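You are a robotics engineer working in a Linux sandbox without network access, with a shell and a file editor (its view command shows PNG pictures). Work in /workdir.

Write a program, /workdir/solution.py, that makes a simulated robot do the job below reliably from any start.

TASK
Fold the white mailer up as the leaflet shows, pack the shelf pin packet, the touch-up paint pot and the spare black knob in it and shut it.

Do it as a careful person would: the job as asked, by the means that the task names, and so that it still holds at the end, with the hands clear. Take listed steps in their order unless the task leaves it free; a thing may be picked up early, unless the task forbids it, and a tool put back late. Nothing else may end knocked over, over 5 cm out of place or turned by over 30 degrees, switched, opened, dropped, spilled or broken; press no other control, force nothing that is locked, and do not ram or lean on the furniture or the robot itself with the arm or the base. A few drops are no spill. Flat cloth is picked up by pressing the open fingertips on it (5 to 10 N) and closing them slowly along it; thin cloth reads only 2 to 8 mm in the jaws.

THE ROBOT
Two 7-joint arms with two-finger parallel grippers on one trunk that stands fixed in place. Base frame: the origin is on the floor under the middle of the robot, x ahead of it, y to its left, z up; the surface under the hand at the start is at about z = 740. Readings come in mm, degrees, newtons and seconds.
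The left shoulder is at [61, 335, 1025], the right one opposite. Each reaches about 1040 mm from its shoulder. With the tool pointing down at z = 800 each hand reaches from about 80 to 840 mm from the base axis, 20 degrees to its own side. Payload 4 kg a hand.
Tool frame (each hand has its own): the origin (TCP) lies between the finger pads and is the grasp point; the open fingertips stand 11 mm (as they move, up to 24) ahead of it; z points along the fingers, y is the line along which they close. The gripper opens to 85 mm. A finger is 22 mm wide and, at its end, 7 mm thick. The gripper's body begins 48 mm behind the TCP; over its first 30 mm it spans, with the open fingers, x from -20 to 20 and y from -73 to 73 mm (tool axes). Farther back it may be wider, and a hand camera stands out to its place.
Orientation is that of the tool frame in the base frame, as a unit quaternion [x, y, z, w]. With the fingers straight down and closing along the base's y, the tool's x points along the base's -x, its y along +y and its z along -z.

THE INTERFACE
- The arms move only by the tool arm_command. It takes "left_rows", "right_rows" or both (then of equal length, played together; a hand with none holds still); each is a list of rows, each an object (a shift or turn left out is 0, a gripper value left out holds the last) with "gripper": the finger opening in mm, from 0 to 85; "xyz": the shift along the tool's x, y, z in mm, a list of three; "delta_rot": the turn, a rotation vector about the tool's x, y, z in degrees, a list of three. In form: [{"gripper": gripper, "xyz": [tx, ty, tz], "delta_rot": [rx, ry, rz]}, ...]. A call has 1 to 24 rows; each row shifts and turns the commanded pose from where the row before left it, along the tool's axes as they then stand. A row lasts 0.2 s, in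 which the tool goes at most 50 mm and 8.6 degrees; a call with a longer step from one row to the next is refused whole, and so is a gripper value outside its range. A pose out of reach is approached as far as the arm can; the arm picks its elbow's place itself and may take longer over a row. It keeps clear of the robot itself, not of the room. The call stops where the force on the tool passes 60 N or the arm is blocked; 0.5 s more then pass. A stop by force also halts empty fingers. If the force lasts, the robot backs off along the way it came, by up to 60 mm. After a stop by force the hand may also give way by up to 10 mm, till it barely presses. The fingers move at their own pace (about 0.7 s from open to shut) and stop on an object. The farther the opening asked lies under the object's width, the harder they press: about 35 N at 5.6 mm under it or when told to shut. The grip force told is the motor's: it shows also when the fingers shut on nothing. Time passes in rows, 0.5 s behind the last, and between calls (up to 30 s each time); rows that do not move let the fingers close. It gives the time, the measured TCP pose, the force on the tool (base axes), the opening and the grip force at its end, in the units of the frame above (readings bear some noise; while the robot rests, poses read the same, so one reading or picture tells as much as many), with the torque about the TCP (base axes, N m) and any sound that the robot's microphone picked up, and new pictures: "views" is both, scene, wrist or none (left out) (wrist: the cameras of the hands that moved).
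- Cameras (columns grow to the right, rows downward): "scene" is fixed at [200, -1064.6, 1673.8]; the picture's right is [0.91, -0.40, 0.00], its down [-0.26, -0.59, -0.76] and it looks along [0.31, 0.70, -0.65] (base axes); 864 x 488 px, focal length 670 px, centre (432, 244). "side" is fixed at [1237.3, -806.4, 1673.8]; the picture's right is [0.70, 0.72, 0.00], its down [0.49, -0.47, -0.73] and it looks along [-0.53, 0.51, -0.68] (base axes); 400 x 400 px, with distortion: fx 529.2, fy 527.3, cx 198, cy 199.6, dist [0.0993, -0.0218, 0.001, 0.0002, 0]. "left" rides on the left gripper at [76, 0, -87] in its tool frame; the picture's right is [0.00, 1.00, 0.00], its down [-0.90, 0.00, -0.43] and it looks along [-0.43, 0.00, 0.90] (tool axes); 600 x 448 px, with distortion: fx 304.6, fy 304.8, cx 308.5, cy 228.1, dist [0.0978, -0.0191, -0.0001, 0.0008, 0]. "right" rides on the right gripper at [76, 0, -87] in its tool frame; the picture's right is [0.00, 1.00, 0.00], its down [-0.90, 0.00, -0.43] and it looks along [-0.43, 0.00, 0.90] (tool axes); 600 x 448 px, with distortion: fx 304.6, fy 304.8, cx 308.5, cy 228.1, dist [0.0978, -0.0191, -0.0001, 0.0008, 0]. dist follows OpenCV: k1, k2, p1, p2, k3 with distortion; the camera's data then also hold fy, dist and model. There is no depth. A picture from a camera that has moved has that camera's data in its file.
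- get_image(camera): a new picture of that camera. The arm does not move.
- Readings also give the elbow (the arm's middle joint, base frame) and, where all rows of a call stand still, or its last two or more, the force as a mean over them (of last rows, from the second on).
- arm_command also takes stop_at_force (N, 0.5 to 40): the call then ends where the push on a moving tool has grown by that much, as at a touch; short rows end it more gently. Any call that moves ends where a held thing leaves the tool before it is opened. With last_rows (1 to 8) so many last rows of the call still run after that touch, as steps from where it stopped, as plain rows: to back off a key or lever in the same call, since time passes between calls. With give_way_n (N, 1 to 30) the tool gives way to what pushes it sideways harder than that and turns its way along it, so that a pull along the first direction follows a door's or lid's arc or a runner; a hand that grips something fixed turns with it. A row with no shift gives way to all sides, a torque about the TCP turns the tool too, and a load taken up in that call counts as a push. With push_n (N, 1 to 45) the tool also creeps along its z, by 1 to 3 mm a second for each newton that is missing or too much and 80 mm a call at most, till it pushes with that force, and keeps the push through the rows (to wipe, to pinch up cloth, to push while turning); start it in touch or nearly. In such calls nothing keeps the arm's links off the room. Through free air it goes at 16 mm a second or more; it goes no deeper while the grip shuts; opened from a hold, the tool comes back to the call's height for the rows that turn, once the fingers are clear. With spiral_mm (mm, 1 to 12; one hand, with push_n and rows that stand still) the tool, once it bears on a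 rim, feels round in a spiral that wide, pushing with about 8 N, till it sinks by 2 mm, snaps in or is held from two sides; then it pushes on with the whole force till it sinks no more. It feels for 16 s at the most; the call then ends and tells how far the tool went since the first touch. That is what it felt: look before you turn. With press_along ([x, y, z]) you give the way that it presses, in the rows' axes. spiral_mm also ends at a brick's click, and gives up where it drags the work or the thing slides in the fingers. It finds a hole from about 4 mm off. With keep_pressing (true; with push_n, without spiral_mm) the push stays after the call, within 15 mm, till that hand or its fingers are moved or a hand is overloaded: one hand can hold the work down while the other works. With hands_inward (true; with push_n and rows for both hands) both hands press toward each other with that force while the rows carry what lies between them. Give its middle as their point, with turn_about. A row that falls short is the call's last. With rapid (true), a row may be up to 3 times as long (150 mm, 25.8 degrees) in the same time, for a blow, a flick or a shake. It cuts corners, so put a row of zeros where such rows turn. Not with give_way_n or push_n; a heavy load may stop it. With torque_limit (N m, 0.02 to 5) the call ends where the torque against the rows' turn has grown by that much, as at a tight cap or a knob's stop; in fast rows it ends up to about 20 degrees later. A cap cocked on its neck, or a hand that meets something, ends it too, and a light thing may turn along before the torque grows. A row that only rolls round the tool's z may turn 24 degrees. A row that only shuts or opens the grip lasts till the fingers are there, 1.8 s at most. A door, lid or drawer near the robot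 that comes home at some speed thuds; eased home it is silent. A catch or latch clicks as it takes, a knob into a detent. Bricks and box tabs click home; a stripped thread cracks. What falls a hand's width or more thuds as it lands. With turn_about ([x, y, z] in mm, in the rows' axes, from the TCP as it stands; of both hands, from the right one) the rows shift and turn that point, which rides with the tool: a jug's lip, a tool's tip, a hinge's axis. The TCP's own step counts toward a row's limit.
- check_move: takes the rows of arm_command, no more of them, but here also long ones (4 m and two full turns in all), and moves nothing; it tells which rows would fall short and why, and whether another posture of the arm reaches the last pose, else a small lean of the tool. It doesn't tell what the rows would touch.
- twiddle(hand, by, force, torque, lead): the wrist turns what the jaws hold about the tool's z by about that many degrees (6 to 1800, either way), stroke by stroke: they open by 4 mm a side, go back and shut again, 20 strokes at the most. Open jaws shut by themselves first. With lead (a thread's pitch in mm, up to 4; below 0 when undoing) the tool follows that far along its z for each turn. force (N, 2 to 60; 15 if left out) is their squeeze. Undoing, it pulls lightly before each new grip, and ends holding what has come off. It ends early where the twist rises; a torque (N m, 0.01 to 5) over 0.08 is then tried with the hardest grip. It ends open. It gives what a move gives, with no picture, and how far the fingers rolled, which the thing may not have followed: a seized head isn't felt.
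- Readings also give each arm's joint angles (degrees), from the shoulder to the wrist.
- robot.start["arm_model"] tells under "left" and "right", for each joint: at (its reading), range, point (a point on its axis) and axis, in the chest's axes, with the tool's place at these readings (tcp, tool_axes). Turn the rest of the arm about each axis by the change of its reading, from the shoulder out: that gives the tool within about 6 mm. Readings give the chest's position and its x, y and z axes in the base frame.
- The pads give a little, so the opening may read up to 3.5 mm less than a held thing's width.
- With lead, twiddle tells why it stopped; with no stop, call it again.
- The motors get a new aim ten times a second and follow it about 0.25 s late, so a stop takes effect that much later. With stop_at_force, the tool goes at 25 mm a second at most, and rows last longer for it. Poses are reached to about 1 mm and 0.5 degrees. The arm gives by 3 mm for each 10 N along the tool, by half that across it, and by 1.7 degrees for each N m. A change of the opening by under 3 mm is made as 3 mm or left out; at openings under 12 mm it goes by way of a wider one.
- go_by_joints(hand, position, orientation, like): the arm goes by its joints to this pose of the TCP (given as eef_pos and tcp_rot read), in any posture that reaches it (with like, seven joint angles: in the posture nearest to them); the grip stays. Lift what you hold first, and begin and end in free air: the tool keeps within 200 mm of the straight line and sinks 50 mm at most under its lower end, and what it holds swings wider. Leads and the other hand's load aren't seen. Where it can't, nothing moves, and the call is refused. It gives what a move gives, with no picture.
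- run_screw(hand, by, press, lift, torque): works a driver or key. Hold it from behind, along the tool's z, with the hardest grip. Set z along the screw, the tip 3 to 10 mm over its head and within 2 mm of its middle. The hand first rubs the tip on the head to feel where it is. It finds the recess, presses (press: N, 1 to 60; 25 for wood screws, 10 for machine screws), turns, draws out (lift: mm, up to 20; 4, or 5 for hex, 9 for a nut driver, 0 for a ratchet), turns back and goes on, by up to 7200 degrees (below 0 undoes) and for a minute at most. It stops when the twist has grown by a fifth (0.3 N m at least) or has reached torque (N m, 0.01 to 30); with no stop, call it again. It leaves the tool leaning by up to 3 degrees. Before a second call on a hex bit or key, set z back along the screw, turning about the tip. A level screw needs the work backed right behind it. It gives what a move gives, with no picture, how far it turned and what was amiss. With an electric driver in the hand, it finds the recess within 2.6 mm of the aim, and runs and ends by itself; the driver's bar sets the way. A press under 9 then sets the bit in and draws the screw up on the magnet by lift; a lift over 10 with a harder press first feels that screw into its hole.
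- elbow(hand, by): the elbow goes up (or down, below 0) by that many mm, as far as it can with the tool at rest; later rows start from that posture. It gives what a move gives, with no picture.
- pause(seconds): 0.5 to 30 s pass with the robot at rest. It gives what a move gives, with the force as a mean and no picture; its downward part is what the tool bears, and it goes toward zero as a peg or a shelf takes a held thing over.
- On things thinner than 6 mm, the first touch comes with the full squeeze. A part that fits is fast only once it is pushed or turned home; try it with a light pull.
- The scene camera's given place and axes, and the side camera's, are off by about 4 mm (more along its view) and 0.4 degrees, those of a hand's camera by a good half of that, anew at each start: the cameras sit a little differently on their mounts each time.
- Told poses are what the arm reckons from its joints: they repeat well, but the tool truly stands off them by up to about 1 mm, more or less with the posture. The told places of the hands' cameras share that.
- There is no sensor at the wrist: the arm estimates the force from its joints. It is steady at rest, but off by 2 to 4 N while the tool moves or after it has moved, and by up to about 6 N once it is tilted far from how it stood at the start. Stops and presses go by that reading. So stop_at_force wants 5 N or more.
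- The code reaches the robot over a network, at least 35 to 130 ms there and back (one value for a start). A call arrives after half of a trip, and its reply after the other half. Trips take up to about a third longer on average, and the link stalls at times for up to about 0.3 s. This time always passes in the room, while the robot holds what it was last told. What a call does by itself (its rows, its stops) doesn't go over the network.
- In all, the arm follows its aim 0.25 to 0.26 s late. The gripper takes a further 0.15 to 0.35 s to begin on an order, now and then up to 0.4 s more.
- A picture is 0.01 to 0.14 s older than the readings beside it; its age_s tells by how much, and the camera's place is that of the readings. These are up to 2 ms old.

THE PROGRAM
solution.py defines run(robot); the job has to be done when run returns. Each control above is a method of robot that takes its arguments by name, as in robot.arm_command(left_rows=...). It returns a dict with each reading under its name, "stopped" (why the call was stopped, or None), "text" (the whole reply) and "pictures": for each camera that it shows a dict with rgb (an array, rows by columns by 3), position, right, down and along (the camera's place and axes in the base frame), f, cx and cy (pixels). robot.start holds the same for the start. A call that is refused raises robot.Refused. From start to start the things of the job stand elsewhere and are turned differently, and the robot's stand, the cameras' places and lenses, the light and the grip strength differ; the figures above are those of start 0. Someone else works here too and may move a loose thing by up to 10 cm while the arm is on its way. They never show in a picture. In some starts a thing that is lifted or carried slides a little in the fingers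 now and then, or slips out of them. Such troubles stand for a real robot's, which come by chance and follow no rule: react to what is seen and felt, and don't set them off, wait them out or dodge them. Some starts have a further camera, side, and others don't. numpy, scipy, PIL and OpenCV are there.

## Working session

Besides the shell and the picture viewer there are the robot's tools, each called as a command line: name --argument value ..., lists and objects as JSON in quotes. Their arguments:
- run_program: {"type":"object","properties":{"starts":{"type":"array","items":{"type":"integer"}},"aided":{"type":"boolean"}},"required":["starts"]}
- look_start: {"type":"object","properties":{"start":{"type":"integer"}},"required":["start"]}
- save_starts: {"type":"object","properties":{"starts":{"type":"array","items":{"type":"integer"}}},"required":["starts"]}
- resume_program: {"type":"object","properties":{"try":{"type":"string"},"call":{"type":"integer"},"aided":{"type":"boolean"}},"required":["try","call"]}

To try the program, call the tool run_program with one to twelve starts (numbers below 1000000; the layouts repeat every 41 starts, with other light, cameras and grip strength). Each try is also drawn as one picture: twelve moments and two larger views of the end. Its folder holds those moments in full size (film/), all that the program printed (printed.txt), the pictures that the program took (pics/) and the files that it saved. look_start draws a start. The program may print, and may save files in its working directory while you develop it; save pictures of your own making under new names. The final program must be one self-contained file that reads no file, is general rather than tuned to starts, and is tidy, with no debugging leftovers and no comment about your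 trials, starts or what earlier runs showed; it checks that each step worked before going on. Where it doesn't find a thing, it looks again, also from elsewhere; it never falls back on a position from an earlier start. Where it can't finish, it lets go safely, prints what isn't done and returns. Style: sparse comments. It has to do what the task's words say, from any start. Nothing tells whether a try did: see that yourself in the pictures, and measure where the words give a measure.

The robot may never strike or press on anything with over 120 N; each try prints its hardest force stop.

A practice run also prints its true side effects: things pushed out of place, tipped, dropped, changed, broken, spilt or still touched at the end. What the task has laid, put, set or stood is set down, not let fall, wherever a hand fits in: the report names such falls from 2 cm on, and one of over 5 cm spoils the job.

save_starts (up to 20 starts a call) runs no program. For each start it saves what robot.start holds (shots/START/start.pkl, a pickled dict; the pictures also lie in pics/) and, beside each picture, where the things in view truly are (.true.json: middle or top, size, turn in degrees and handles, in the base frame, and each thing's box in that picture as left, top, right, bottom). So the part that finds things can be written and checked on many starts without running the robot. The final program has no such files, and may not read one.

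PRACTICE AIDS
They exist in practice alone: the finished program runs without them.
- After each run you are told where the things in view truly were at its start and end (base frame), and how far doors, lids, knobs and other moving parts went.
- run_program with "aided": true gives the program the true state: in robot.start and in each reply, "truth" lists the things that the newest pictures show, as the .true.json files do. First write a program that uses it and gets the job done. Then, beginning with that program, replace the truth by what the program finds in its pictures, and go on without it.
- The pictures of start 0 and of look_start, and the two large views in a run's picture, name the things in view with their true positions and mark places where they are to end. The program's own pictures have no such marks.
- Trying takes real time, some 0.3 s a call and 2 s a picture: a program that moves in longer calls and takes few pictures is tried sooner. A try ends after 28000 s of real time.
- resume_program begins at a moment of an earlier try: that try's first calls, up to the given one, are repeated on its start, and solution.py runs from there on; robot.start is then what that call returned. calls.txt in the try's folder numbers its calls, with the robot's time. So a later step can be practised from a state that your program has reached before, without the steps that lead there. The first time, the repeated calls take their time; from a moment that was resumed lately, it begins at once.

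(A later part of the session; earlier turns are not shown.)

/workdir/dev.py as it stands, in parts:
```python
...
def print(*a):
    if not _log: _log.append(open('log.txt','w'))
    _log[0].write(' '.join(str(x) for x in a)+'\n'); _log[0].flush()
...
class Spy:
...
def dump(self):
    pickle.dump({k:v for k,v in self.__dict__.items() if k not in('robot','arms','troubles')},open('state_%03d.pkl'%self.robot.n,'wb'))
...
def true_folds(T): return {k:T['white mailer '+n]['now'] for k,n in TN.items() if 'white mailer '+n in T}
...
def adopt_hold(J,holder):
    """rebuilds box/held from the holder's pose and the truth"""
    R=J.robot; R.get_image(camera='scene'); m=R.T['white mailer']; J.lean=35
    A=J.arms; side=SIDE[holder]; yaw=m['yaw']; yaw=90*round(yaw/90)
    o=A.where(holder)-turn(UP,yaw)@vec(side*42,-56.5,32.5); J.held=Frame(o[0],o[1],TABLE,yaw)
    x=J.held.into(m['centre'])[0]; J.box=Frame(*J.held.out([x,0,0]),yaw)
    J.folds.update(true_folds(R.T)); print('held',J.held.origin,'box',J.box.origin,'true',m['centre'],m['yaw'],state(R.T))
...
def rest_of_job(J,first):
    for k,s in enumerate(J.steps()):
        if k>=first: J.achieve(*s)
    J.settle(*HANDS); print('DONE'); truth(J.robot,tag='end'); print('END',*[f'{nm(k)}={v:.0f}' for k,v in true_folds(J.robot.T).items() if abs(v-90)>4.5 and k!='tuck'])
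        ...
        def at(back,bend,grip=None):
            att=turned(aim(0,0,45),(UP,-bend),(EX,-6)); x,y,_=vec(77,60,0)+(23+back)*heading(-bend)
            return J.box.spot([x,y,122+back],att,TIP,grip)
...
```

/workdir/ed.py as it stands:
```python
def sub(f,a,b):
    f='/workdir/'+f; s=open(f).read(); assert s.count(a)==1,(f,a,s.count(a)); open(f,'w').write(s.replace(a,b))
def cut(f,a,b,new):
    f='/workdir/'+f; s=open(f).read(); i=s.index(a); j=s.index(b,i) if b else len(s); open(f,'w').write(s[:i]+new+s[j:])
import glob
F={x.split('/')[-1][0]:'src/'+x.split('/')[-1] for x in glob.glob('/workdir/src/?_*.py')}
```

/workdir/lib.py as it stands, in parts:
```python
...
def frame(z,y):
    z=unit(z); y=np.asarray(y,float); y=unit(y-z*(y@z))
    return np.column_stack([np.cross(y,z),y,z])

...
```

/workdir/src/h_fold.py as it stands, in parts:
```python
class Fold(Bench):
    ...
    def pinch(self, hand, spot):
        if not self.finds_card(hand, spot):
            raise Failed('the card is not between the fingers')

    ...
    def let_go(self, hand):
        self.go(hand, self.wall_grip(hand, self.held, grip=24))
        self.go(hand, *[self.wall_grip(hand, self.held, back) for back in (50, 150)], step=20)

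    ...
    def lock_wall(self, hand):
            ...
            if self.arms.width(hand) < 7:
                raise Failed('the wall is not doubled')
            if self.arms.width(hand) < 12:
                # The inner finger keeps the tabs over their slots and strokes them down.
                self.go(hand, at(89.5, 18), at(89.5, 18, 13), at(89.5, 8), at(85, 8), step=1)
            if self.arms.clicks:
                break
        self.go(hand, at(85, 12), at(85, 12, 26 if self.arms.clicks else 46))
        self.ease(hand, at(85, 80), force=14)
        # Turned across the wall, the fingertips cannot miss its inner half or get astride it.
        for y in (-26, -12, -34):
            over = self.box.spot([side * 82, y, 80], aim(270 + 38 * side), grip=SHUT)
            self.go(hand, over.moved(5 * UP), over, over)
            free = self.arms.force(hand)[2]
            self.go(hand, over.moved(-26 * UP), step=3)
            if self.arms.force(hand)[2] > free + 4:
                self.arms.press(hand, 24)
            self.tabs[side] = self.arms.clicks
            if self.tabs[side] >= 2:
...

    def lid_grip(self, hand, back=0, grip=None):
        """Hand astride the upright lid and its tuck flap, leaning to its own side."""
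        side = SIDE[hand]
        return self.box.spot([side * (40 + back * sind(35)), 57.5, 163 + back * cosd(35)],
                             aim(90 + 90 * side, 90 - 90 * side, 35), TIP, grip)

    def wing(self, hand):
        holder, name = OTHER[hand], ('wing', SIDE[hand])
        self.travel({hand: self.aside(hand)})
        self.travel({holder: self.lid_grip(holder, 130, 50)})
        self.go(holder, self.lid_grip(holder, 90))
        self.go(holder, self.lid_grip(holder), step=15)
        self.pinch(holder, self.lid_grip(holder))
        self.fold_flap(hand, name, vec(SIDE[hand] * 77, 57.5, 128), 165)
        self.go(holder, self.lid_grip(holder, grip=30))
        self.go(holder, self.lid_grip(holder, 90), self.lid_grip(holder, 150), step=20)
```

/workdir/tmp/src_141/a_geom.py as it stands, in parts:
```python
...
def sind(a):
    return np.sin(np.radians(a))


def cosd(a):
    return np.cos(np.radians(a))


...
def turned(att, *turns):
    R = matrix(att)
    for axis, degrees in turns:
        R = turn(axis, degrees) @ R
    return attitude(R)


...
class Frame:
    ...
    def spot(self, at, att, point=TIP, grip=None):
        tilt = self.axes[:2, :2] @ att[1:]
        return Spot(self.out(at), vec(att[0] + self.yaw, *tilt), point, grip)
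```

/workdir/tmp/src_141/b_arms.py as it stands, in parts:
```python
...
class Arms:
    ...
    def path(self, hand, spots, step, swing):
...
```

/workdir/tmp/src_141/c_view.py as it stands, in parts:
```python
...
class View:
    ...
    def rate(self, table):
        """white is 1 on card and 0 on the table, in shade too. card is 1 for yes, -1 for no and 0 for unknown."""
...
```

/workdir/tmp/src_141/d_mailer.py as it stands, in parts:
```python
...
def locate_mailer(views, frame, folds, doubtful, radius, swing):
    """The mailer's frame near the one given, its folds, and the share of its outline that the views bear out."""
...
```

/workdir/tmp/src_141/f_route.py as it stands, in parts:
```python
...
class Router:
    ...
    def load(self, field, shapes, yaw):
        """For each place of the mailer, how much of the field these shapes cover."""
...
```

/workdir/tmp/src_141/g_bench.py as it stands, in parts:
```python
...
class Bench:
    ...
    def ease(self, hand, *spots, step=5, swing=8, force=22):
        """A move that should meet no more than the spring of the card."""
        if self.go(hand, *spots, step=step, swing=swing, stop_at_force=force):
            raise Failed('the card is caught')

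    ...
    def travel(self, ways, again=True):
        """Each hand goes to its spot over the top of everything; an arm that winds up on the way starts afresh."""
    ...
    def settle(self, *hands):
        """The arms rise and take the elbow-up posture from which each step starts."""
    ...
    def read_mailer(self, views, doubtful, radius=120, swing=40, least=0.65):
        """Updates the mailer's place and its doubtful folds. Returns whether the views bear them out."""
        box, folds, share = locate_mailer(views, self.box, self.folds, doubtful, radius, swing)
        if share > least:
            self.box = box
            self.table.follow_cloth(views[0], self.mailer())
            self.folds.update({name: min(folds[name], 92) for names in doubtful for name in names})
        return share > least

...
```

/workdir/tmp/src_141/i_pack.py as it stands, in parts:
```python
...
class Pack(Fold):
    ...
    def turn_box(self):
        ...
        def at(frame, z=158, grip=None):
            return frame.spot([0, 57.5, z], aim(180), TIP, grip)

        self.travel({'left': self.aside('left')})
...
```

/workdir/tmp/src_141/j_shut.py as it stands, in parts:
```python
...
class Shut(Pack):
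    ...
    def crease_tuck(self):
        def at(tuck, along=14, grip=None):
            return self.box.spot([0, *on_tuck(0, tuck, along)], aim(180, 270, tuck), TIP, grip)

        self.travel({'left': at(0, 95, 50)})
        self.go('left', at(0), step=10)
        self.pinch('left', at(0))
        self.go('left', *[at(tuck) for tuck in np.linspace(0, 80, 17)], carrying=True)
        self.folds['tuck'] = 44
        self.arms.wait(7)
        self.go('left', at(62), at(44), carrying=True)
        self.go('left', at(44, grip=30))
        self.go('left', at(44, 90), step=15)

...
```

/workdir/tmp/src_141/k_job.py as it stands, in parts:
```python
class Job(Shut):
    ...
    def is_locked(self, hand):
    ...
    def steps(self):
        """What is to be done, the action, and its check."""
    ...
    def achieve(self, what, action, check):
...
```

resume_program --try "141_start1058" --call 281 --aided true

```text
start 1058: the program ran to its end; ended at 1090 s after 177 calls; force stops 0; side effects: none; picture: runs/146_start1058/film.png
truly, at the start (base frame, mm): white mailer middle [518.0, -203.0, 742.0], turned -135.0 degrees; shelf pin packet middle [682.0, 18.0, 750.0], turned -165.0 degrees; white mailer inside top [521.0, -206.0, 744.0], turned -135.0 degrees; touch-up paint pot middle [531.0, 161.0, 755.0], turned 120.0 degrees; spare black knob middle [682.0, 165.0, 752.0], turned 179.0 degrees; white mailer right outer wall middle [435.0, -287.0, 742.0], turned to -0.2 degrees (shut 90.0, open 0.0); white mailer right wall top middle [412.0, -310.0, 743.0], turned to -0.0 degrees (shut 90.0, open 0.0); white mailer right back ear middle [501.0, -341.0, 743.0], turned to -0.0 degrees (shut 90.0, open 0.0); white mailer right inner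 wall middle [389.0, -333.0, 743.0], turned to -0.0 degrees (shut 90.0, open 0.0); white mailer right front ear middle [381.0, -221.0, 742.0], turned to -0.0 degrees (shut 90.0, open 0.0); white mailer back wall middle [579.0, -264.0, 742.0], turned to 0.3 degrees (shut 90.0, open 0.0); white mailer front wall middle [458.0, -143.0, 742.0], turned to 0.1 degrees (shut 90.0, open 0.0); white mailer left front ear middle [536.0, -66.0, 742.0], turned to 0.3 degrees (shut 90.0, open 0.0); white mailer right lid wing middle [570.0, -394.0, 743.0], turned to 0.1 degrees (shut 90.0, open 0.0); white mailer lid middle [639.0, -323.0, 743.0], turned to 0.0 degrees (shut 90.0, open 0.0); white mailer left inner wall middle [648.0, -73.0, 742.0], turned to 0.0 degrees (shut 90.0, open 0.0)
truly, at the end (base frame, mm): white mailer middle [523.0, -179.0, 741.0], turned 89.0 degrees; shelf pin packet middle [429.0, 197.0, 750.0], turned -165.0 degrees; white mailer inside top [519.0, -179.0, 743.0], turned 89.0 degrees; touch-up paint pot middle [531.0, 161.0, 755.0], turned 120.0 degrees; spare black knob middle [682.0, 165.0, 752.0], turned 179.0 degrees; white mailer left lid wing middle [481.0, -277.0, 854.0], turned to -1.2 degrees (shut 90.0, open 0.0); green cloth middle [577.0, -548.0, 741.0], its own corners [[414.0, -737.0, 741.0], [720.0, -737.0, 741.0], [727.0, -374.0, 741.0], [426.0, -375.0, 741.0]], 100% lying open; white mailer tuck flap middle [505.0, -179.0, 931.0], turned to 1.5 degrees (shut 90.0, open 0.0); white mailer left wall top middle [521.0, -264.0, 801.0], turned to 90.4 degrees (shut 90.0, open 0.0); white mailer left outer wall middle [521.0, -268.0, 771.0], turned to 89.5 degrees (shut 90.0, open 0.0); white mailer right lid wing middle [482.0,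 -80.0, 855.0], turned to -5.3 degrees (shut 90.0, open 0.0); white mailer left inner wall middle [522.0, -261.0, 771.0], turned to 88.9 degrees (shut 90.0, open 0.0); white mailer lid middle [482.0, -179.0, 853.0], turned to 14.7 degrees (shut 90.0, open 0.0); leaflet middle [914.0, 10.0, 873.0], turned -84.0 degrees; filler tub middle [505.0, -797.0, 761.0], turned -90.0 degrees; stain bottle middle [593.0, -797.0, 773.0], turned -90.0 degrees
truly, parts that move: white mailer right outer wall turns from 90 (shut) to 0 (open) degrees: -0.2 at the start, -0.2 to 90.5 on the way, 89.6 at the end; white mailer right wall top turns from 90 (shut) to 0 (open) degrees: -0 at the start, -0 to 99.4 on the way, 81.8 at the end; white mailer right back ear turns from 90 (shut) to 0 (open) degrees: -0 at the start, -0 to 91.4 on the way, 89.5 at the end; white mailer right inner wall turns from 90 (shut) to 0 (open) degrees: -0 at the start, -0 to 108.5 on the way, 97.4 at the end; white mailer right front ear turns from 90 (shut) to 0 (open) degrees: -0 at the start, -0 to 90.1 on the way, 89.5 at the end; white mailer back wall turns from 90 (shut) to 0 (open) degrees: 0.3 at the start, 0.3 to 91.2 on the way, 91.1 at the end; white mailer front wall turns from 90 (shut) to 0 (open) degrees: 0.1 at the start, 0.1 to 91.2 on the way, 90.7 at the end; white mailer left front ear turns from 90 (shut) to 0 (open) degrees: 0.3 at the start, 0.3 to 89.5 on the way, 89.5 at the end
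```

```bash
cd /workdir; cat runs/146_start1058/log.txt runs/146_start1058/printed.txt | cut -c1-250; ./D "dev.AIDED=1; dev.watch(); dev.trace2(['set_lid','roll_in'],('back','lid',('wing',1),('outer',1),('inner',1))); dev.part(robot,'130_start33/state_302',lambda J: dev.bent_job(J,-3))"
```

```text
held [ 497.8 -195.5  740. ] box [ 497.8 -196.   740. ] true [499.0, -196.0, 742.0] 90.0 bw=88 fw=90 Lbe=90 Lfe=90 Liw=88 Low=90 Lwt=91 lid=6 Rbe=91 Rfe=82
#321 ready_side 498,-191,90 q0.80 e+-=92 e++=92 | err [-2.1  5.9  0.3] 
   note #352 side_wall/lock_wall ['heard: click, click']
#369 is_locked 510,-191,86 q0.92 o+=90 | err [-3.5  2.2  0.2] bw=91 lid=15 Riw=97 Rlidwing=-6 Row=90 Rwt=82
While trying to fold the lid wing on the left: the card is not between the fingers
#384 stands 514,-188,87 q0.90 w+=5 | err [-2.4  2.8 -0.6] 
While trying to fold the lid wing on the left: the card is not between the fingers
#406 stands 516,-186,88 q0.90 w+=5 | err [-2.5  2.2 -0.1] 
While trying to fold the lid wing on the left: the card is not between the fingers
#428 stands 517,-183,88 q0.93 w+=5 | err [-2.7  2.1  0.3] 
While trying to fold the lid wing on the left: the card is not between the fingers
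#450 stands 518,-180,89 q0.94 w+=0 | err [-2.7  2.1 -0.3] 
While trying to fold the lid wing on the left: the card is not between the fingers
#472 stands 520,-177,89 q0.90 w+=5 | err [-2.8  2.1  0.1] 
.let_go('right'); J.settle(*HANDS); rest_of_job(J,6)
                                         ~~~~~~~~~~~^^^^^
  File "/workdir/dev.py", line 283, in rest_of_job
    if k>=first: J.achieve(*s)
                 ~~~~~~~~~^^^^
  File "/workdir/src/k_job.py", line 90, in achieve
    raise Failed(f'five tries to {what} did not hold')
dev.Failed: five tries to fold the lid wing on the left did not hold
```

resume_program --try "141_start1058" --call 281 --aided true

```text
start 1058: the program ran to its end; ended at 1296 s after 285 calls; force stops 0; side effects: none; picture: runs/147_start1058/film.png
truly, at the start (base frame, mm): white mailer middle [518.0, -203.0, 742.0], turned -135.0 degrees; shelf pin packet middle [682.0, 18.0, 750.0], turned -165.0 degrees; white mailer inside top [521.0, -206.0, 744.0], turned -135.0 degrees; touch-up paint pot middle [531.0, 161.0, 755.0], turned 120.0 degrees; spare black knob middle [682.0, 165.0, 752.0], turned 179.0 degrees; white mailer right outer wall middle [435.0, -287.0, 742.0], turned to -0.2 degrees (shut 90.0, open 0.0); white mailer right wall top middle [412.0, -310.0, 743.0], turned to -0.0 degrees (shut 90.0, open 0.0); white mailer right back ear middle [501.0, -341.0, 743.0], turned to -0.0 degrees (shut 90.0, open 0.0); white mailer right inner wall middle [389.0, -333.0, 743.0], turned to -0.0 degrees (shut 90.0, open 0.0); white mailer right front ear middle [381.0, -221.0, 742.0], turned to -0.0 degrees (shut 90.0, open 0.0); white mailer back wall middle [579.0, -264.0, 742.0], turned to 0.3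 degrees (shut 90.0, open 0.0); white mailer front wall middle [458.0, -143.0, 742.0], turned to 0.1 degrees (shut 90.0, open 0.0); white mailer left front ear middle [536.0, -66.0, 742.0], turned to 0.3 degrees (shut 90.0, open 0.0); white mailer right lid wing middle [570.0, -394.0, 743.0], turned to 0.1 degrees (shut 90.0, open 0.0); white mailer lid middle [639.0, -323.0, 743.0], turned to 0.0 degrees (shut 90.0, open 0.0); white mailer left inner wall middle [648.0, -73.0, 742.0], turned to 0.0 degrees (shut 90.0, open 0.0)
truly, at the end (base frame, mm): white mailer middle [508.0, -52.0, 741.0], turned 180.0 degrees; shelf pin packet middle [513.0, -74.0, 753.0], turned 179.0 degrees; white mailer inside top [508.0, -56.0, 743.0], turned 180.0 degrees; touch-up paint pot middle [539.0, -31.0, 758.0], turned 119.0 degrees; spare black knob middle [479.0, -32.0, 755.0], turned 150.0 degrees; green cloth middle [577.0, -548.0, 741.0], its own corners [[414.0, -737.0, 741.0], [720.0, -737.0, 741.0], [727.0, -374.0, 741.0], [426.0, -375.0, 741.0]], 100% lying open; filler tub middle [505.0, -797.0, 761.0], turned -90.0 degrees; stain bottle middle [593.0, -797.0, 773.0], turned -90.0 degrees; roller sleeve middle [675.0, -797.0, 778.0], turned 90.0 degrees
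truly, parts that move: white mailer right outer wall turns from 90 (shut) to 0 (open) degrees: -0.2 at the start, -0.2 to 90.5 on the way, 89.5 at the end; white mailer right wall top turns from 90 (shut) to 0 (open) degrees: -0 at the start, -0 to 99.5 on the way, 89.2 at the end; white mailer right back ear turns from 90 (shut) to 0 (open) degrees: -0 at the start, -0 to 91.5 on the way, 89.5 at the end; white mailer right inner wall turns from 90 (shut) to 0 (open) degrees: -0 at the start, -0 to 108.8 on the way, 90.1 at the end; white mailer right front ear turns from 90 (shut) to 0 (open) degrees: -0 at the start, -0 to 90.3 on the way, 89.5 at the end; white mailer back wall turns from 90 (shut) to 0 (open) degrees: 0.3 at the start, 0.3 to 91.3 on the way, 90.9 at the end; white mailer front wall turns from 90 (shut) to 0 (open) degrees: 0.1 at the start, 0.1 to 90.5 on the way, 89.4 at the end; white mailer left front ear turns from 90 (shut) to 0 (open) degrees: 0.3 at the start, 0.3 to 89.5 on the way, 89.5 at the end
```

```bash
cd /workdir; cat runs/147_start1058/log.txt runs/147_start1058/printed.txt | cut -c1-200
```

```text
held [ 497.8 -195.5  740. ] box [ 497.8 -196.   740. ] true [499.0, -196.0, 742.0] 90.0 bw=88 fw=90 Lbe=90 Lfe=90 Liw=88 Low=90 Lwt=91 lid=6 Rbe=91 Rfe=82
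#316 prepared box [499.0, -196.0, 741.0] 90.0  lid=3
#334 ready_side 499,-189,90 q0.74 e+-=92 e++=92 | err [-1.8  5.6 -0.3] 
 T#336 set_li 237 box [-6 -1  2] 0  back=88 lid=3
 T#339 set_li 237 l[200.3  65.5 219.9] F[ 1 -1  4] w79.5 box [-6 -1  2] 0  back=88 lid=3
 T#342 set_li 238 l[140.4  65.7 160. ] F[1 0 5] w79.5 box [-6 -1  2] 0  back=88 lid=3 w+=17
 T#345 set_li 239 l[100.5  64.8 120.7] F[ 2 -2  4] w79.5 box [-6 -1  2] 0  back=88 lid=3 w+=17
 T#348 set_li 240 l[101.   65.  120.9] F[ 2 -3  3] w2.9 box [-6 -1  2] 0  back=87 lid=-3 w+=0
 T#351 set_li 241 l[100.1  71.5 121.2] F[-2  0  3] w2.9 box [-6 -1  2] 0  back=87 lid=-3 w+=-16
 T#354 set_li 242 l[100.8  68.9 121. ] F[1 1 3] w30.1 box [-6 -1  2] 0  back=88 lid=2 w+=-3
 T#357 set_li 243 l[200.5  64.8 221.1] F[0 0 1] w30.1 box [-6 -1  2] 0  back=88 lid=2 w+=-3
 T#359 roll_i 276 box [-6 -1  2] 0  back=88 lid=2 w+=-3
 T#362 roll_i 276 l[200.2   0.3  99. ] F[1 1 3] w25.9 box [-6 -1  2] 0  back=88 lid=2 w+=-1 i+=1
 T#365 roll_i 276 l[136.    0.3  19.5] F[1 1 2] w25.9 box [-6 -1  2] 0  back=88 lid=2 w+=-1 o+=1 i+=1
 T#368 roll_i 276 l[121.    0.6  20.8] F[0 0 4] w25.9 box [-6 -1  2] 0  back=88 lid=2 w+=-1 o+=1 i+=1
 T#371 roll_i 276 l[211.    0.3  98.6] F[0 0 1] w25.9 box [-6 -1  2] 0  back=88 lid=2 w+=-1 o+=1 i+=1
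 T#373 roll_i 277 box [-6 -1  2] 0  back=88 lid=2 w+=-1 o+=1 i+=1
 T#376 roll_i 277 l[250.4  -0.2 104.8] F[ 0 -1  1] w4.0 box [-6 -1  2] 0  back=88 lid=2 w+=-1 o+=1 i+=1
 T#379 roll_i 278 r[-57.6 -56.6  53.9] F[ 1  1 -4] w2.9 box [-10  -1  32] 0 12 back=88 lid=3 w+=-1 o+=1 i+=1
 T#382 roll_i 279 l[245.4   1.   16.6] F[0 0 2] w4.0 box [-10  -1  32] 0 12 back=88 lid=3 w+=-1 o+=1 i+=1
 T#385 roll_i 280 l[197.1   0.3  16.8] F[0 2 3] w4.0 box [-10  -1  32] 0 12 back=88 lid=3 w+=-1 o+=1 i+=1
 T#388 roll_i 282 r[-48.8 -57.3  32.2] F[0 1 1] w2.9 box [-6 -2  2] 0  back=88 lid=3 w+=-1 o+=13 i+=6
 T#393 roll_i 283 l[75.   0.6 67.1] F[2 0 5] w52.0 box [-6 -2  2] 0  back=88 lid=3 w+=-1 o+=90 i+=12
 T#396 roll_i 288 l[72.1  0.7 34.7] F[1 0 3] w52.5 box [-6 -2  1] 0  back=88 lid=3 w+=-1 o+=90 i+=23
   note #401 side_wall/lock_wall ['heard: click, click']
#418 is_locked 500,-193,90 q0.97 o+=90 | err [-1.4  2.2  0.2] Rfe=90 Riw=90 Row=90 Rwt=89
#440 stands 500,-193,90 q0.94 w+=92 | err [-2.   3.1  0.3] Rlidwing=95
#462 stands 495,-196,90 q0.97 w-=92 | err [-5.  -0.4 -0.4] Llidwing=93
#479 look_inside 510,-138,-179 q0.94 | err [ 2.8  0.2 -0.3] 
    changed 0
#502 look_inside 510,-138,-180 q0.95 | err [ 2.8  0.5 -0.7] 
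    changed 2970
#525 look_inside 511,-136,179 q0.95 | err [ 2.4  0.8 -0.1] 
    changed 2303
#548 look_inside 512,-136,179 q0.95 | err [2.9 1.3 0.3] 
    changed 1216
#583 stands 508,-50,180 q0.66 lid=92 | err [-0.4  2.2 -0.2] bw=91 lid=92 tuck=88
DONE
#587 end box [508.0, -52.0, 741.0] 180.0  
END w+=95
```

```bash
cd /workdir; grep -h -E "is_locked|stands.* w[+-]=|look_inside" runs/1[0-4][0-9]_*/log.txt | grep -o -E "^#[0-9]+ [a-z_]+| lid=-?[0-9]+" | grep lid | sort | uniq -c | tr '\n' ';'; echo; sed -n 50,100p src/i_pack.py; cat > tmp/lidfit.py <<'E'
import sys,glob,pickle; sys.path.insert(0,'/workdir'); import dev; from dev import *
from multiprocessing import Pool
import builtins
def one(f):
    try: d=pickle.load(open(f,'rb'))
    except Exception as e: return None
    F=d['folds']
    if not(F['inner',1]==90 and F['inner',-1]==90) or F['lid']>45 or F['tuck']>20: return None
    V=d['views']
    for v in V: v.rgb=v.rgb.astype(np.float32); v.rate(d['table'])
    box,folds,share=locate_mailer(V,d['box'],F,d['panels'],120,40); t=true_folds(d['T'])
    return f[5:],F['wing',1]>45,F['wing',-1]>45,round(share,2),folds['back']+folds['lid']-90,t.get('back',90)+t.get('lid',0)-90,t.get('tuck',0)
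if __name__=='__main__':
    fs=sorted(f for p in sys.argv[1:] for f in glob.glob(f'runs/{p}_*/read_*.pkl') if int(f[-7:-4])>280)
    with Pool(6) as p: R=[r for r in p.map(one,fs) if r]
    pickle.dump(R,open('tmp/lidfit.pkl','wb'))
    for k in ((0,0),(1,0),(1,1)):
        e=np.array([(r[4],r[5]) for r in R if (r[1],r[2])==k])
        if len(e): builtins.print(k,len(e),'true',np.percentile(e[:,1],[0,5,50,95,100]),'err',np.percentile(e[:,0]-e[:,1],[0,5,50,95,100]))
    for r in R:
        if abs(r[4]-r[5])>4 or abs(r[5])>6: builtins.print(r[0],int(r[1]),int(r[2]),r[3],'%.1f %.1f tuck %.1f'%r[4:])
E
nproc; time python tmp/lidfit.py 130 146 147
```

```text
      1  lid=1;      1  lid=15;      1  lid=2;      1  lid=3;      1  lid=4;      2  lid=5;

    def look_inside(self):
        """Returns where the floor of the box has changed since it was last looked at."""
        view = self.inspect('left')
        before, self.floor = self.floor, np.log(view.read(view.rgb, view.project(self.box.out(FLOOR))) + 0.03)
        change = self.floor - (self.floor if before is None else before)
        return ndimage.binary_opening(abs(change - np.median(change, (0, 1))).max(2) > 0.2, iterations=6)

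    def free_slot(self):
        return min(SLOTS, key=lambda slot: max(self.taken[np.hypot(*(FLOOR - slot).T[:2]).T < 24].sum(), 200))

    def outside(self):
        return [name for name in RESTS if name not in self.packed]

    def seek(self, name):
        """Looks where the thing was last seen, then farther round."""
        last = [(self.things[name].origin, 330)] if name in self.things else []
        views = []
        for place, height in last + [(vec(x, y, TABLE), 450) for y in (120, -120) for x in (500, 720)]:
            views.append(self.look('left', place, height * UP))
            found = find_things(views[-2:], self.outside(), self.mailer(), self.table)
            self.things.update({other: frame for other, frame in found.items() if other == name or other not in self.things
                                or np.linalg.norm(frame.origin - self.things[other].origin) < 130})
            if name in found:
                return
        raise Failed(f'the {name} was not found')

    def room(self, hold, place, bearing):
        """How far the hand keeps from the box, the leaflet and the other things, and from the end of its reach."""
        spot = hold.spot(place, bearing)
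        points = spot.place_of(hand_points(hold.opening))
        x, y, z = self.box.into(points).T
        gaps = [np.max([abs(x) - 92, abs(y) - 62, z - np.where(y > -5, 230, 65)], 0),
                self.table.at(self.table.standing, points)]
        for other in self.outside():
            if other != hold.name and other in self.things:
                gaps.append(np.maximum(np.hypot(*(points - self.things[other].origin).T[:2]) - RADIUS[other], z - 32))
        arm = np.linalg.norm(stretch('left', spot))
        return min(np.min(gaps), REACH + 22 - arm, 5 * (REACH + 18 - arm), arm - 270)

    def choose_hold(self, name):
        """The roomiest hold; a thing that is too far off or too hemmed in for the usual lean gets another."""
        thing = self.things[name]
        rest = thing.rest
        if len(rest.widths) > 1:
            ways = [(thing.yaw + 90 * k, rest.widths[k % 2]) for k in range(4)]
        else:
            ways = [(bearing, rest.widths[0]) for bearing in range(0, 360, 15)]

        def merit(option):
            hold, bearing = option
2
(0, 0) 13 true [-1.8 -1.8  4.5 15.9 16. ] err [-2.6 -1.9 -0.8  1.2  1.7]
(1, 0) 7 true [-0.2 -0.2  0.   2.5  3.5] err [-1.8 -1.4 -0.   0.8  1.1]
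(1, 1) 36 true [-0.6 -0.6  0.   3.2  3.8] err [-1.  -0.4  0.1  1.3  1.4]
146_start1058/read_369.pkl 0 0 0.93 15.0 15.8 tuck 1.5
146_start1058/read_384.pkl 0 0 0.9 15.0 16.0 tuck 1.5
146_start1058/read_406.pkl 0 0 0.9 15.0 15.8 tuck 1.5
146_start1058/read_428.pkl 0 0 0.93 15.0 15.8 tuck 1.5
146_start1058/read_450.pkl 0 0 0.94 15.0 15.8 tuck 1.5
146_start1058/read_472.pkl 0 0 0.9 15.0 15.8 tuck 1.5
real	0m16.782s
user	0m31.512s
sys	0m0.733s
```

```bash
cd /workdir; cat >> dev.py <<'E'
def wall_only(J):
    old=dict(J.folds); adopt_hold(J,'right'); J.folds=old; J.things[PACKET].origin=vec(429,197,TABLE)
    J.let_go('right'); J.settle(*HANDS); J.achieve(*list(J.steps())[6])
E
./D "dev.AIDED=1; dev.watch(); dev.trace2(['side_wall'],('back','lid',('wing',1),('outer',1),('top',1),('inner',1)),cams=('scene',)); dev.part(robot,'130_start33/state_302',dev.wall_only)"
```

```text
(no output)
```

resume_program --try "141_start1058" --call 281 --aided true

```text
start 1058: the program ran to its end; ended at 902 s after 119 calls; force stops 0; side effects: none; picture: runs/148_start1058/film.png
truly, at the start (base frame, mm): white mailer middle [518.0, -203.0, 742.0], turned -135.0 degrees; shelf pin packet middle [682.0, 18.0, 750.0], turned -165.0 degrees; white mailer inside top [521.0, -206.0, 744.0], turned -135.0 degrees; touch-up paint pot middle [531.0, 161.0, 755.0], turned 120.0 degrees; spare black knob middle [682.0, 165.0, 752.0], turned 179.0 degrees; white mailer right outer wall middle [435.0, -287.0, 742.0], turned to -0.2 degrees (shut 90.0, open 0.0); white mailer right wall top middle [412.0, -310.0, 743.0], turned to -0.0 degrees (shut 90.0, open 0.0); white mailer right back ear middle [501.0, -341.0, 743.0], turned to -0.0 degrees (shut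 90.0, open 0.0); white mailer right inner wall middle [389.0, -333.0, 743.0], turned to -0.0 degrees (shut 90.0, open 0.0); white mailer right front ear middle [381.0, -221.0, 742.0], turned to -0.0 degrees (shut 90.0, open 0.0); white mailer back wall middle [579.0, -264.0, 742.0], turned to 0.3 degrees (shut 90.0, open 0.0); white mailer front wall middle [458.0, -143.0, 742.0], turned to 0.1 degrees (shut 90.0, open 0.0); white mailer left front ear middle [536.0, -66.0, 742.0], turned to 0.3 degrees (shut 90.0, open 0.0); white mailer right lid wing middle [570.0, -394.0, 743.0], turned to 0.1 degrees (shut 90.0, open 0.0); white mailer lid middle [639.0, -323.0, 743.0], turned to 0.0 degrees (shut 90.0, open 0.0); white mailer left inner wall middle [648.0, -73.0, 742.0], turned to 0.0 degrees (shut 90.0, open 0.0)
truly, at the end (base frame, mm): white mailer middle [501.0, -194.0, 741.0], turned 90.0 degrees; shelf pin packet middle [429.0, 197.0, 750.0], turned -165.0 degrees; white mailer inside top [497.0, -194.0, 743.0], turned 90.0 degrees; touch-up paint pot middle [531.0, 161.0, 755.0], turned 120.0 degrees; spare black knob middle [682.0, 165.0, 752.0], turned 179.0 degrees; white mailer tuck flap middle [458.0, -195.0, 936.0], turned to 1.1 degrees (shut 90.0, open 0.0); white mailer lid middle [450.0, -195.0, 855.0], turned to 4.6 degrees (shut 90.0, open 0.0); white mailer right lid wing middle [448.0, -96.0, 856.0], turned to -5.6 degrees (shut 90.0, open 0.0); white mailer left lid wing middle [450.0, -293.0, 856.0], turned to -1.2 degrees (shut 90.0, open 0.0); white mailer right wall top middle [501.0, -109.0, 801.0], turned to 89.7 degrees (shut 90.0, open 0.0); white mailer left wall top middle [501.0, -280.0, 800.0], turned to 90.5 degrees (shut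 90.0, open 0.0); white mailer back wall middle [445.0, -195.0, 771.0], turned to 90.7 degrees (shut 90.0, open 0.0); white mailer right back ear middle [469.0, -109.0, 769.0], turned to 89.5 degrees (shut 90.0, open 0.0); white mailer right inner wall middle [501.0, -113.0, 772.0], turned to 89.6 degrees (shut 90.0, open 0.0); white mailer right outer wall middle [501.0, -106.0, 771.0], turned to 89.5 degrees (shut 90.0, open 0.0); white mailer left inner wall middle [501.0, -276.0, 771.0], turned to 88.8 degrees (shut 90.0, open 0.0)
truly, parts that move: white mailer right outer wall turns from 90 (shut) to 0 (open) degrees: -0.2 at the start, -0.2 to 90.4 on the way, 89.5 at the end; white mailer right wall top turns from 90 (shut) to 0 (open) degrees: -0 at the start, -0 to 99.2 on the way, 89.7 at the end; white mailer right back ear turns from 90 (shut) to 0 (open) degrees: -0 at the start, -0 to 91.4 on the way, 89.5 at the end; white mailer right inner wall turns from 90 (shut) to 0 (open) degrees: -0 at the start, -0 to 107.8 on the way, 89.6 at the end; white mailer right front ear turns from 90 (shut) to 0 (open) degrees: -0 at the start, -0 to 90.1 on the way, 89.5 at the end; white mailer back wall turns from 90 (shut) to 0 (open) degrees: 0.3 at the start, 0.3 to 90.7 on the way, 90.7 at the end; white mailer front wall turns from 90 (shut) to 0 (open) degrees: 0.1 at the start, 0.1 to 90.4 on the way, 90.2 at the end; white mailer left front ear turns from 90 (shut) to 0 (open) degrees: 0.3 at the start, 0.3 to 89.5 on the way, 89.5 at the end
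```

```bash
cd /workdir; cat runs/148_start1058/log.txt | sed -n '12,80p' | cut -c1-170
```

```text
 T#328 side_w 365 r[-44.3 -56.8  32.2] F[-1  2 -1] w2.9 box [ 0 -1  1] 0  back=88 lid=6 w+=40 t+=1 i+=1
 T#329 side_w 365 box [ 0 -1  1] 0  back=88 lid=6 w+=40 t+=1 i+=1
 T#331 side_w 365 l[149.6  55.3 276.7] F[1 1 0] w4.0 box [ 0 -1  2] 0  back=88 lid=6 w+=40 t+=1 i+=1
#334 ready_side 500,-190,90 q0.80 e+-=92 e++=92 | err [-1.   5.6 -0.2] Rlidwing=40
 T#335 side_w 367 box [-6 -1  2] 0  back=88 lid=6 w+=40 t+=1 i+=1
 T#337 side_w 367 l[200.4  64.8 220.7] F[1 0 4] w80.0 box [-6 -1  2] 0  back=88 lid=6 w+=40 t+=1 i+=1
 T#339 side_w 367 l[140.9  64.4 161.9] F[2 1 2] w80.0 box [-6 -1  2] 0  back=88 lid=6 w+=40 t+=1 i+=1
 T#341 side_w 367 l[100.6  64.2 120.9] F[2 2 3] w80.0 box [-6 -1  2] 0  back=89 lid=8 w+=44 t+=1 i+=1
 T#343 side_w 367 l[100.8  64.3 121.2] F[2 2 3] w0.0 box [-6 -1  2] 0  back=89 lid=8 w+=41 t+=1 i+=1
 T#345 side_w 367 l[200.1  65.4 221.8] F[2 0 2] w80.8 box [-6 -1  2] 0  back=89 lid=9 w+=41 t+=1 i+=1
 T#346 side_w 367 box [-6 -1  2] 0  back=89 lid=9 w+=41 t+=1 i+=1
 T#348 side_w 367 l[147.5 -35.3 222.7] F[ 1 -2  3] w80.8 box [-6 -1  2] 0  back=89 lid=9 w+=41 t+=1 i+=1
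 T#350 side_w 367 l[113.6  12.5 162.4] F[ 0 -2  0] w80.8 box [-6 -1  2] 0  back=89 lid=9 w+=41 t+=1 i+=1
 T#352 side_w 367 l[ 90.3  46.  121.1] F[ 2 -3  1] w80.8 box [-6 -1  2] 0  back=89 lid=9 w+=41 t+=1 i+=1
 T#354 side_w 367 l[ 87.4  47.  123.9] F[-5 -2  2] w3.2 box [-1 -1  3] -1 1 back=87 lid=0 w+=54 t+=1 i+=1
 T#357 side_w 367 l[ 91.9  78.5 121.9] F[-7 -6  3] w3.2 box [0 1 3] -1 1 back=84 lid=-2 w+=-40 t+=1 i+=1
 T#359 side_w 367 l[ 99.4  69.2 121.6] F[ 2 -1  4] w30.1 box [-5 -1  2] 0  back=88 lid=4 w+=-6 t+=1 i+=1
 T#361 side_w 367 l[199.8  65.9 221.8] F[1 1 2] w30.1 box [-5 -1  2] 0  back=88 lid=3 w+=-6 t+=1 i+=1
 T#362 side_w 367 box [-5 -1  2] 0  back=88 lid=3 w+=-6 t+=1 i+=1
 T#364 side_w 367 l[199.9   0.5  99.4] F[ 0 -2  3] w25.9 box [-6 -1  2] 0  back=88 lid=3 w+=-6 t+=1 i+=1
 T#366 side_w 367 l[135.1  -0.3  22.4] F[ 1 -1  3] w25.9 box [-6 -1  2] 0  back=88 lid=3 w+=-6 o+=1 t+=1 i+=1
 T#368 side_w 367 l[120.4  -0.1  21.4] F[-1  0  0] w25.9 box [-6 -1  2] 0  back=88 lid=3 w+=-6 o+=1 t+=1 i+=1
 T#370 side_w 367 l[210.7  -0.3  99.8] F[1 0 3] w25.9 box [-6 -1  2] 0  back=88 lid=3 w+=-6 o+=1 t+=1 i+=1
 T#371 side_w 367 box [-6 -1  2] 0  back=88 lid=3 w+=-6 o+=1 t+=1 i+=1
 T#373 side_w 367 l[249.5   0.5 105.9] F[-1 -1  3] w4.0 box [-6 -1  2] 0  back=88 lid=3 w+=-6 o+=1 t+=1 i+=1
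 T#375 side_w 367 r[-57.9 -55.8  53.7] F[ 1  1 -2] w2.9 box [-9  0 32] 0 12 back=88 lid=3 w+=-6 o+=1 t+=1 i+=1
 T#377 side_w 367 l[244.7   0.4  17.5] F[0 0 1] w4.0 box [-9 -1 32] 0 12 back=88 lid=3 w+=-6 o+=1 t+=1 i+=1
 T#379 side_w 367 l[196.8  -1.   18.2] F[ 3 -2  2] w4.0 box [-9 -1 32] 0 12 back=88 lid=3 w+=-6 o+=1 t+=1 i+=1
 T#381 side_w 367 r[-49.3 -56.8  32.3] F[-1  0  0] w2.9 box [-6 -1  2] 0  back=88 lid=3 w+=-6 o+=13 t+=8 i+=7
 T#385 side_w 367 l[74.6  0.2 68.9] F[0 1 4] w51.5 box [-6 -1  2] 0  back=88 lid=3 w+=-6 o+=90 t+=43 i+=13
 T#387 side_w 367 l[72.2  0.7 35.9] F[ 0 -2  6] w52.0 box [-6  0  2] 0  back=88 lid=3 w+=-6 o+=90 t+=99 i+=22
 T#389 side_w 371 l[75.2  0.3 20. ] F[-1  0  3] w37.1 box [-5 -1  1] 0  back=88 lid=3 w+=-6 o+=90 t+=99 i+=53
 T#391 side_w 371 l[75.7 -0.3 13.9] F[-2  0  4] w33.6 box [-5 -1  1] 0  back=88 lid=3 w+=-6 o+=90 t+=99 i+=60
 T#394 side_w 371 l[80.8 -0.2 18.9] F[-5 -1 -1] w18.4 box [-1  0  3] 0 1 back=88 lid=3 w+=-6 o+=89 t+=78 i+=92
 T#396 side_w 371 l[83.2 -0.3 18.5] F[-3  0  1] w9.1 box [-2  0  2] 0  back=88 lid=3 w+=-6 o+=90 t+=72 i+=108
   note #397 side_wall/lock_wall ['heard: click, click']
 T#398 side_w 371 l[84.  -0.2  9.2] F[-1  0  2] w13.1 box [-3 -1  1] 0  back=88 lid=3 w+=-6 o+=90 t+=81 i+=99
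 T#400 side_w 371 l[85.4 -0.5 12.2] F[1 1 0] w26.4 box [-5  0  2] 0  back=88 lid=3 w+=-6 o+=90 t+=81 i+=98
 T#402 side_w 371 l[85.1 -0.2 81.4] F[ 1 -1  0] w26.4 box [-5  0  2] 0  back=88 lid=3 w+=-6 o+=90 t+=81 i+=98
 T#404 side_w 371 l[ 86.  -29.6  84. ] F[11  0  3] w4.8 box [-7  0 11] 1 6 back=88 lid=3 w+=-6 o+=90 t+=81 i+=98
 T#406 side_w 371 l[ 81.  -28.5  62.4] F[ 0 -1 11] w0.0 box [-5 -1  1] 0  back=88 lid=3 w+=-6 o+=90 t+=83 i+=96
 T#409 side_w 371 l[ 82.3 -26.1  80. ] F[ 1 -2 -1] w4.0 box [-4 -1  3] 0 1 back=88 lid=3 w+=-6 o+=90 t+=90 i+=90
 T#411 side_w 372 r[-47.9 -56.8  32.9] F[ 0  1 -1] w24.0 box [-4 -1  1] 0  back=88 lid=3 w+=-6 o+=90 t+=90 i+=90
 T#413 side_w 372 r[-134.4  -57.2  155.8] F[ 0  0 -2] w24.0 box [-4 -1  1] 0  back=91 lid=5 w+=-6 o+=90 t+=90 i+=90
#421 is_locked 499,-192,90 q0.93 o+=90 | err [-2.2  1.7  0.5] Rfe=90 Riw=90 Rlidwing=-6 Row=90 Rwt=90
```

```bash
cd /workdir; ls runs/148_start1058/pics | grep scene.png | tail -12 | tr '\n' ' '; d=runs/148_start1058/pics; f=$(ls $d/*_scene.png | tail -8 | head -4); ./M -c 4 -s 1.7 -b 290,20,520,320 $f
```

```text
418_scene.png 421_scene.png 423_scene.png 425_scene.png 427_scene.png 429_scene.png 431_scene.png 433_scene.png 436_scene.png 438_scene.png 440_scene.png 448_scene.png 4 (1564, 510)
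```

View /workdir/tmp/m.png

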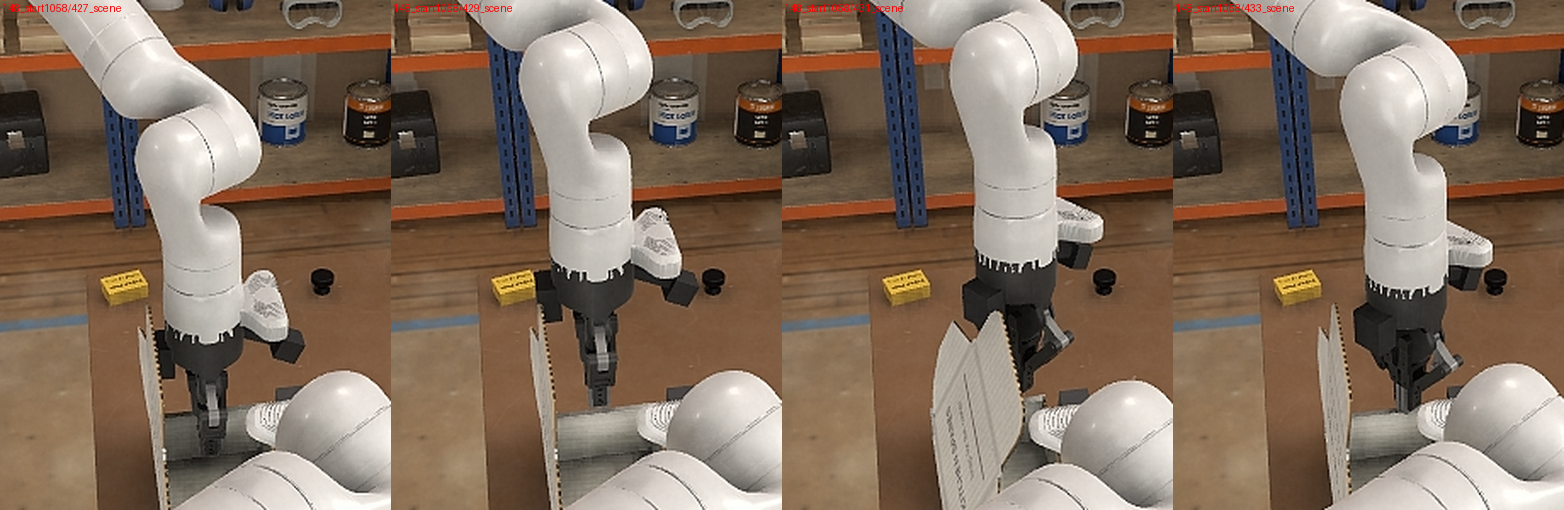

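```bash
cd /workdir; ./R - <<'E'
from ed import *
sub(F['h'],'''        self.ease(hand, at(85, 80), force=14)
''','''        self.ease(hand, at(85, 80), force=14)
        self.go(hand, self.box.spot([side * 85, -34, 85], aim(270)))
''')
sub(F['h'],'''    def lid_grip(self, hand, back=0, grip=None):
        """Hand astride the upright lid and its tuck flap, leaning to its own side."""
        side = SIDE[hand]
        return self.box.spot([side * (40 + back * sind(35)), 57.5, 163 + back * cosd(35)],
                             aim(90 + 90 * side, 90 - 90 * side, 35), TIP, grip)
''','''    def on_lid(self, box, x, z, att, grip=None):
        """A spot given for an upright lid, turned as far as the lid was seen to lean."""
        lid = self.folds['lid']
        return box.spot([x, 57.5 - (z - 60) * sind(lid), 60 + (z - 60) * cosd(lid)], turned(att, (EX, lid)), TIP, grip)

    def lid_grip(self, hand, back=0, grip=None):
        """Hand astride the lid and its tuck flap, leaning to its own side."""
        side = SIDE[hand]
        return self.on_lid(self.box, side * (40 + back * sind(35)), 163 + back * cosd(35),
                           aim(90 + 90 * side, 90 - 90 * side, 35), grip)
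''')
sub(F['h'],"vec(SIDE[hand] * 77, 57.5, 128), 165)","vec(SIDE[hand] * 77, 57.5 - 68 * sind(self.folds['lid']), 128), 165)")
sub(F['i'],"            return frame.spot([0, 57.5, z], aim(180), TIP, grip)\n","            return self.on_lid(frame, 0, z, aim(180), grip)\n")
sub(F['j'],'''        self.travel({'left': at(0, 95, 50)})
        self.go('left', at(0), step=10)
        self.pinch('left', at(0))
''','''        astride = self.on_lid(self.box, 0, 184, aim(180))
        self.travel({'left': self.on_lid(self.box, 0, 265, aim(180), 50)})
        self.go('left', astride, step=10)
        self.pinch('left', astride)
''')
sub(F['g'],'''            self.folds.update({name: min(folds[name], 92) for names in doubtful for name in names})
''','''            if self.folds['inner', 1] == self.folds['inner', -1] == 90 and abs(folds['lid'] - self.folds['lid']) > 5:
                self.folds['lid'] = folds['lid']
            self.folds.update({name: min(folds[name], 92) for names in doubtful for name in names})
''')
E
grep -n "get_image" runs/146_start1058/calls.txt | sed -n '20,34p' | tr '\n' ';'; head -3 runs/146_start1058/calls.txt; wc -l runs/146_start1058/calls.txt
cat >> dev.py <<'E'
def leaning_job(J):
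    J.settle(*HANDS); J.is_locked('left'); print('lid',J.folds['lid']); rest_of_job(J,7); print('lid',J.folds['lid'])
E
./D "dev.AIDED=1; dev.watch(); dev.part(robot,'146_start1058/state_369',dev.leaning_job)"
```

```text
177:177 484.8 s get_image;189:189 507.4 s get_image;206:206 562.2 s get_image;215:215 583.6 s get_image;228:228 608.6 s get_image;269:269 711.9 s get_image;281:281 733.3 s get_image;282:282 733.4 s get_image;299:299 766.8 s get_image;300:300 767.0 s get_image;347:347 894.8 s get_image;348:348 895.0 s get_image;362:362 923.6 s get_image;363:363 923.8 s get_image;367:367 929.6 s get_image;1 1.4 s arm_command
2 9.2 s go_by_joints
3 17.7 s go_by_joints
458 runs/146_start1058/calls.txt
```

resume_program --try "146_start1058" --call 348 --aided true

```text
start 1058: the program ran to its end; ended at 1314 s after 183 calls; force stops 0; side effects: none; picture: runs/149_start1058/film.png
truly, at the start (base frame, mm): white mailer middle [518.0, -203.0, 742.0], turned -135.0 degrees; shelf pin packet middle [682.0, 18.0, 750.0], turned -165.0 degrees; white mailer inside top [521.0, -206.0, 744.0], turned -135.0 degrees; touch-up paint pot middle [531.0, 161.0, 755.0], turned 120.0 degrees; spare black knob middle [682.0, 165.0, 752.0], turned 179.0 degrees; white mailer right outer wall middle [435.0, -287.0, 742.0], turned to -0.2 degrees (shut 90.0, open 0.0); white mailer right wall top middle [412.0, -310.0, 743.0], turned to -0.0 degrees (shut 90.0, open 0.0); white mailer right back ear middle [501.0, -341.0, 743.0], turned to -0.0 degrees (shut 90.0, open 0.0); white mailer right inner wall middle [389.0, -333.0, 743.0], turned to -0.0 degrees (shut 90.0, open 0.0); white mailer right front ear middle [381.0, -221.0, 742.0], turned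 to -0.0 degrees (shut 90.0, open 0.0); white mailer back wall middle [579.0, -264.0, 742.0], turned to 0.3 degrees (shut 90.0, open 0.0); white mailer front wall middle [458.0, -143.0, 742.0], turned to 0.1 degrees (shut 90.0, open 0.0); white mailer left front ear middle [536.0, -66.0, 742.0], turned to 0.3 degrees (shut 90.0, open 0.0); white mailer right lid wing middle [570.0, -394.0, 743.0], turned to 0.1 degrees (shut 90.0, open 0.0); white mailer lid middle [639.0, -323.0, 743.0], turned to 0.0 degrees (shut 90.0, open 0.0); white mailer left inner wall middle [648.0, -73.0, 742.0], turned to 0.0 degrees (shut 90.0, open 0.0)
truly, at the end (base frame, mm): white mailer middle [508.0, -55.0, 741.0], turned -180.0 degrees; shelf pin packet middle [510.0, -79.0, 753.0], turned -179.0 degrees; white mailer inside top [508.0, -59.0, 743.0], turned -180.0 degrees; touch-up paint pot middle [536.0, -34.0, 758.0], turned 120.0 degrees; spare black knob middle [479.0, -38.0, 755.0], turned 150.0 degrees; green cloth middle [577.0, -548.0, 741.0], its own corners [[414.0, -737.0, 741.0], [720.0, -737.0, 741.0], [727.0, -374.0, 741.0], [426.0, -375.0, 741.0]], 100% lying open; filler tub middle [505.0, -797.0, 761.0], turned -90.0 degrees; stain bottle middle [593.0, -797.0, 773.0], turned -90.0 degrees; roller sleeve middle [675.0, -797.0, 778.0], turned 90.0 degrees
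truly, parts that move: white mailer right outer wall turns from 90 (shut) to 0 (open) degrees: -0.2 at the start, -0.2 to 90.5 on the way, 89.6 at the end; white mailer right wall top turns from 90 (shut) to 0 (open) degrees: -0 at the start, -0 to 99.4 on the way, 82 at the end; white mailer right back ear turns from 90 (shut) to 0 (open) degrees: -0 at the start, -0 to 91.4 on the way, 89.5 at the end; white mailer right inner wall turns from 90 (shut) to 0 (open) degrees: -0 at the start, -0 to 108.5 on the way, 97.3 at the end; white mailer right front ear turns from 90 (shut) to 0 (open) degrees: -0 at the start, -0 to 90.1 on the way, 89.5 at the end; white mailer back wall turns from 90 (shut) to 0 (open) degrees: 0.3 at the start, 0.3 to 91.2 on the way, 90.9 at the end; white mailer front wall turns from 90 (shut) to 0 (open) degrees: 0.1 at the start, 0.1 to 91.2 on the way, 89.5 at the end; white mailer left front ear turns from 90 (shut) to 0 (open) degrees: 0.3 at the start, 0.3 to 89.5 on the way, 89.5 at the end
```

```bash
cd /workdir; cat runs/149_start1058/log.txt runs/149_start1058/printed.txt | cut -c1-200
```

```text
#376 is_locked 510,-191,86 q0.91 o+=90 | err [-3.1  2.2  0.1] bw=91 Liw=89 Lwt=90 lid=15 Rbe=90 Riw=97 Rlidwing=-6 Row=90 Rwt=82
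lid 15.0
#398 stands 508,-191,86 q0.96 w+=92 | err [-2.1  2.3  0.1] Rlidwing=96
#420 stands 499,-194,85 q0.98 w-=92 | err [-5.  -0.5 -0.6] fw=90 Llidwing=97 Rfe=90
#437 look_inside 510,-138,180 q0.95 | err [ 2.9  0.4 -0.1] Low=90
    changed 0
#460 look_inside 510,-138,180 q0.79 | err [ 3.2  0.  -0.2] lid=11
    changed 2842
#483 look_inside 510,-138,180 q0.77 | err [ 3.1  0.1 -0.2] 
    changed 2118
#506 look_inside 510,-138,180 q0.83 | err [ 3.4 -0.2 -0.1] Lfe=90
    changed 1217
#540 stands NOT FOUND 510,-57,-180 q0.57 lid=90 | err [ 2.4 -1.6  0. ] lid=92
#549 stands 506,-52,-180 q0.60 lid=92 | err [-1.5  2.9  0.3] tuck=88
DONE
#552 end box [508.0, -55.0, 741.0] -180.0  
END t+=82 i+=97 w+=96 w-=95
lid 92
```

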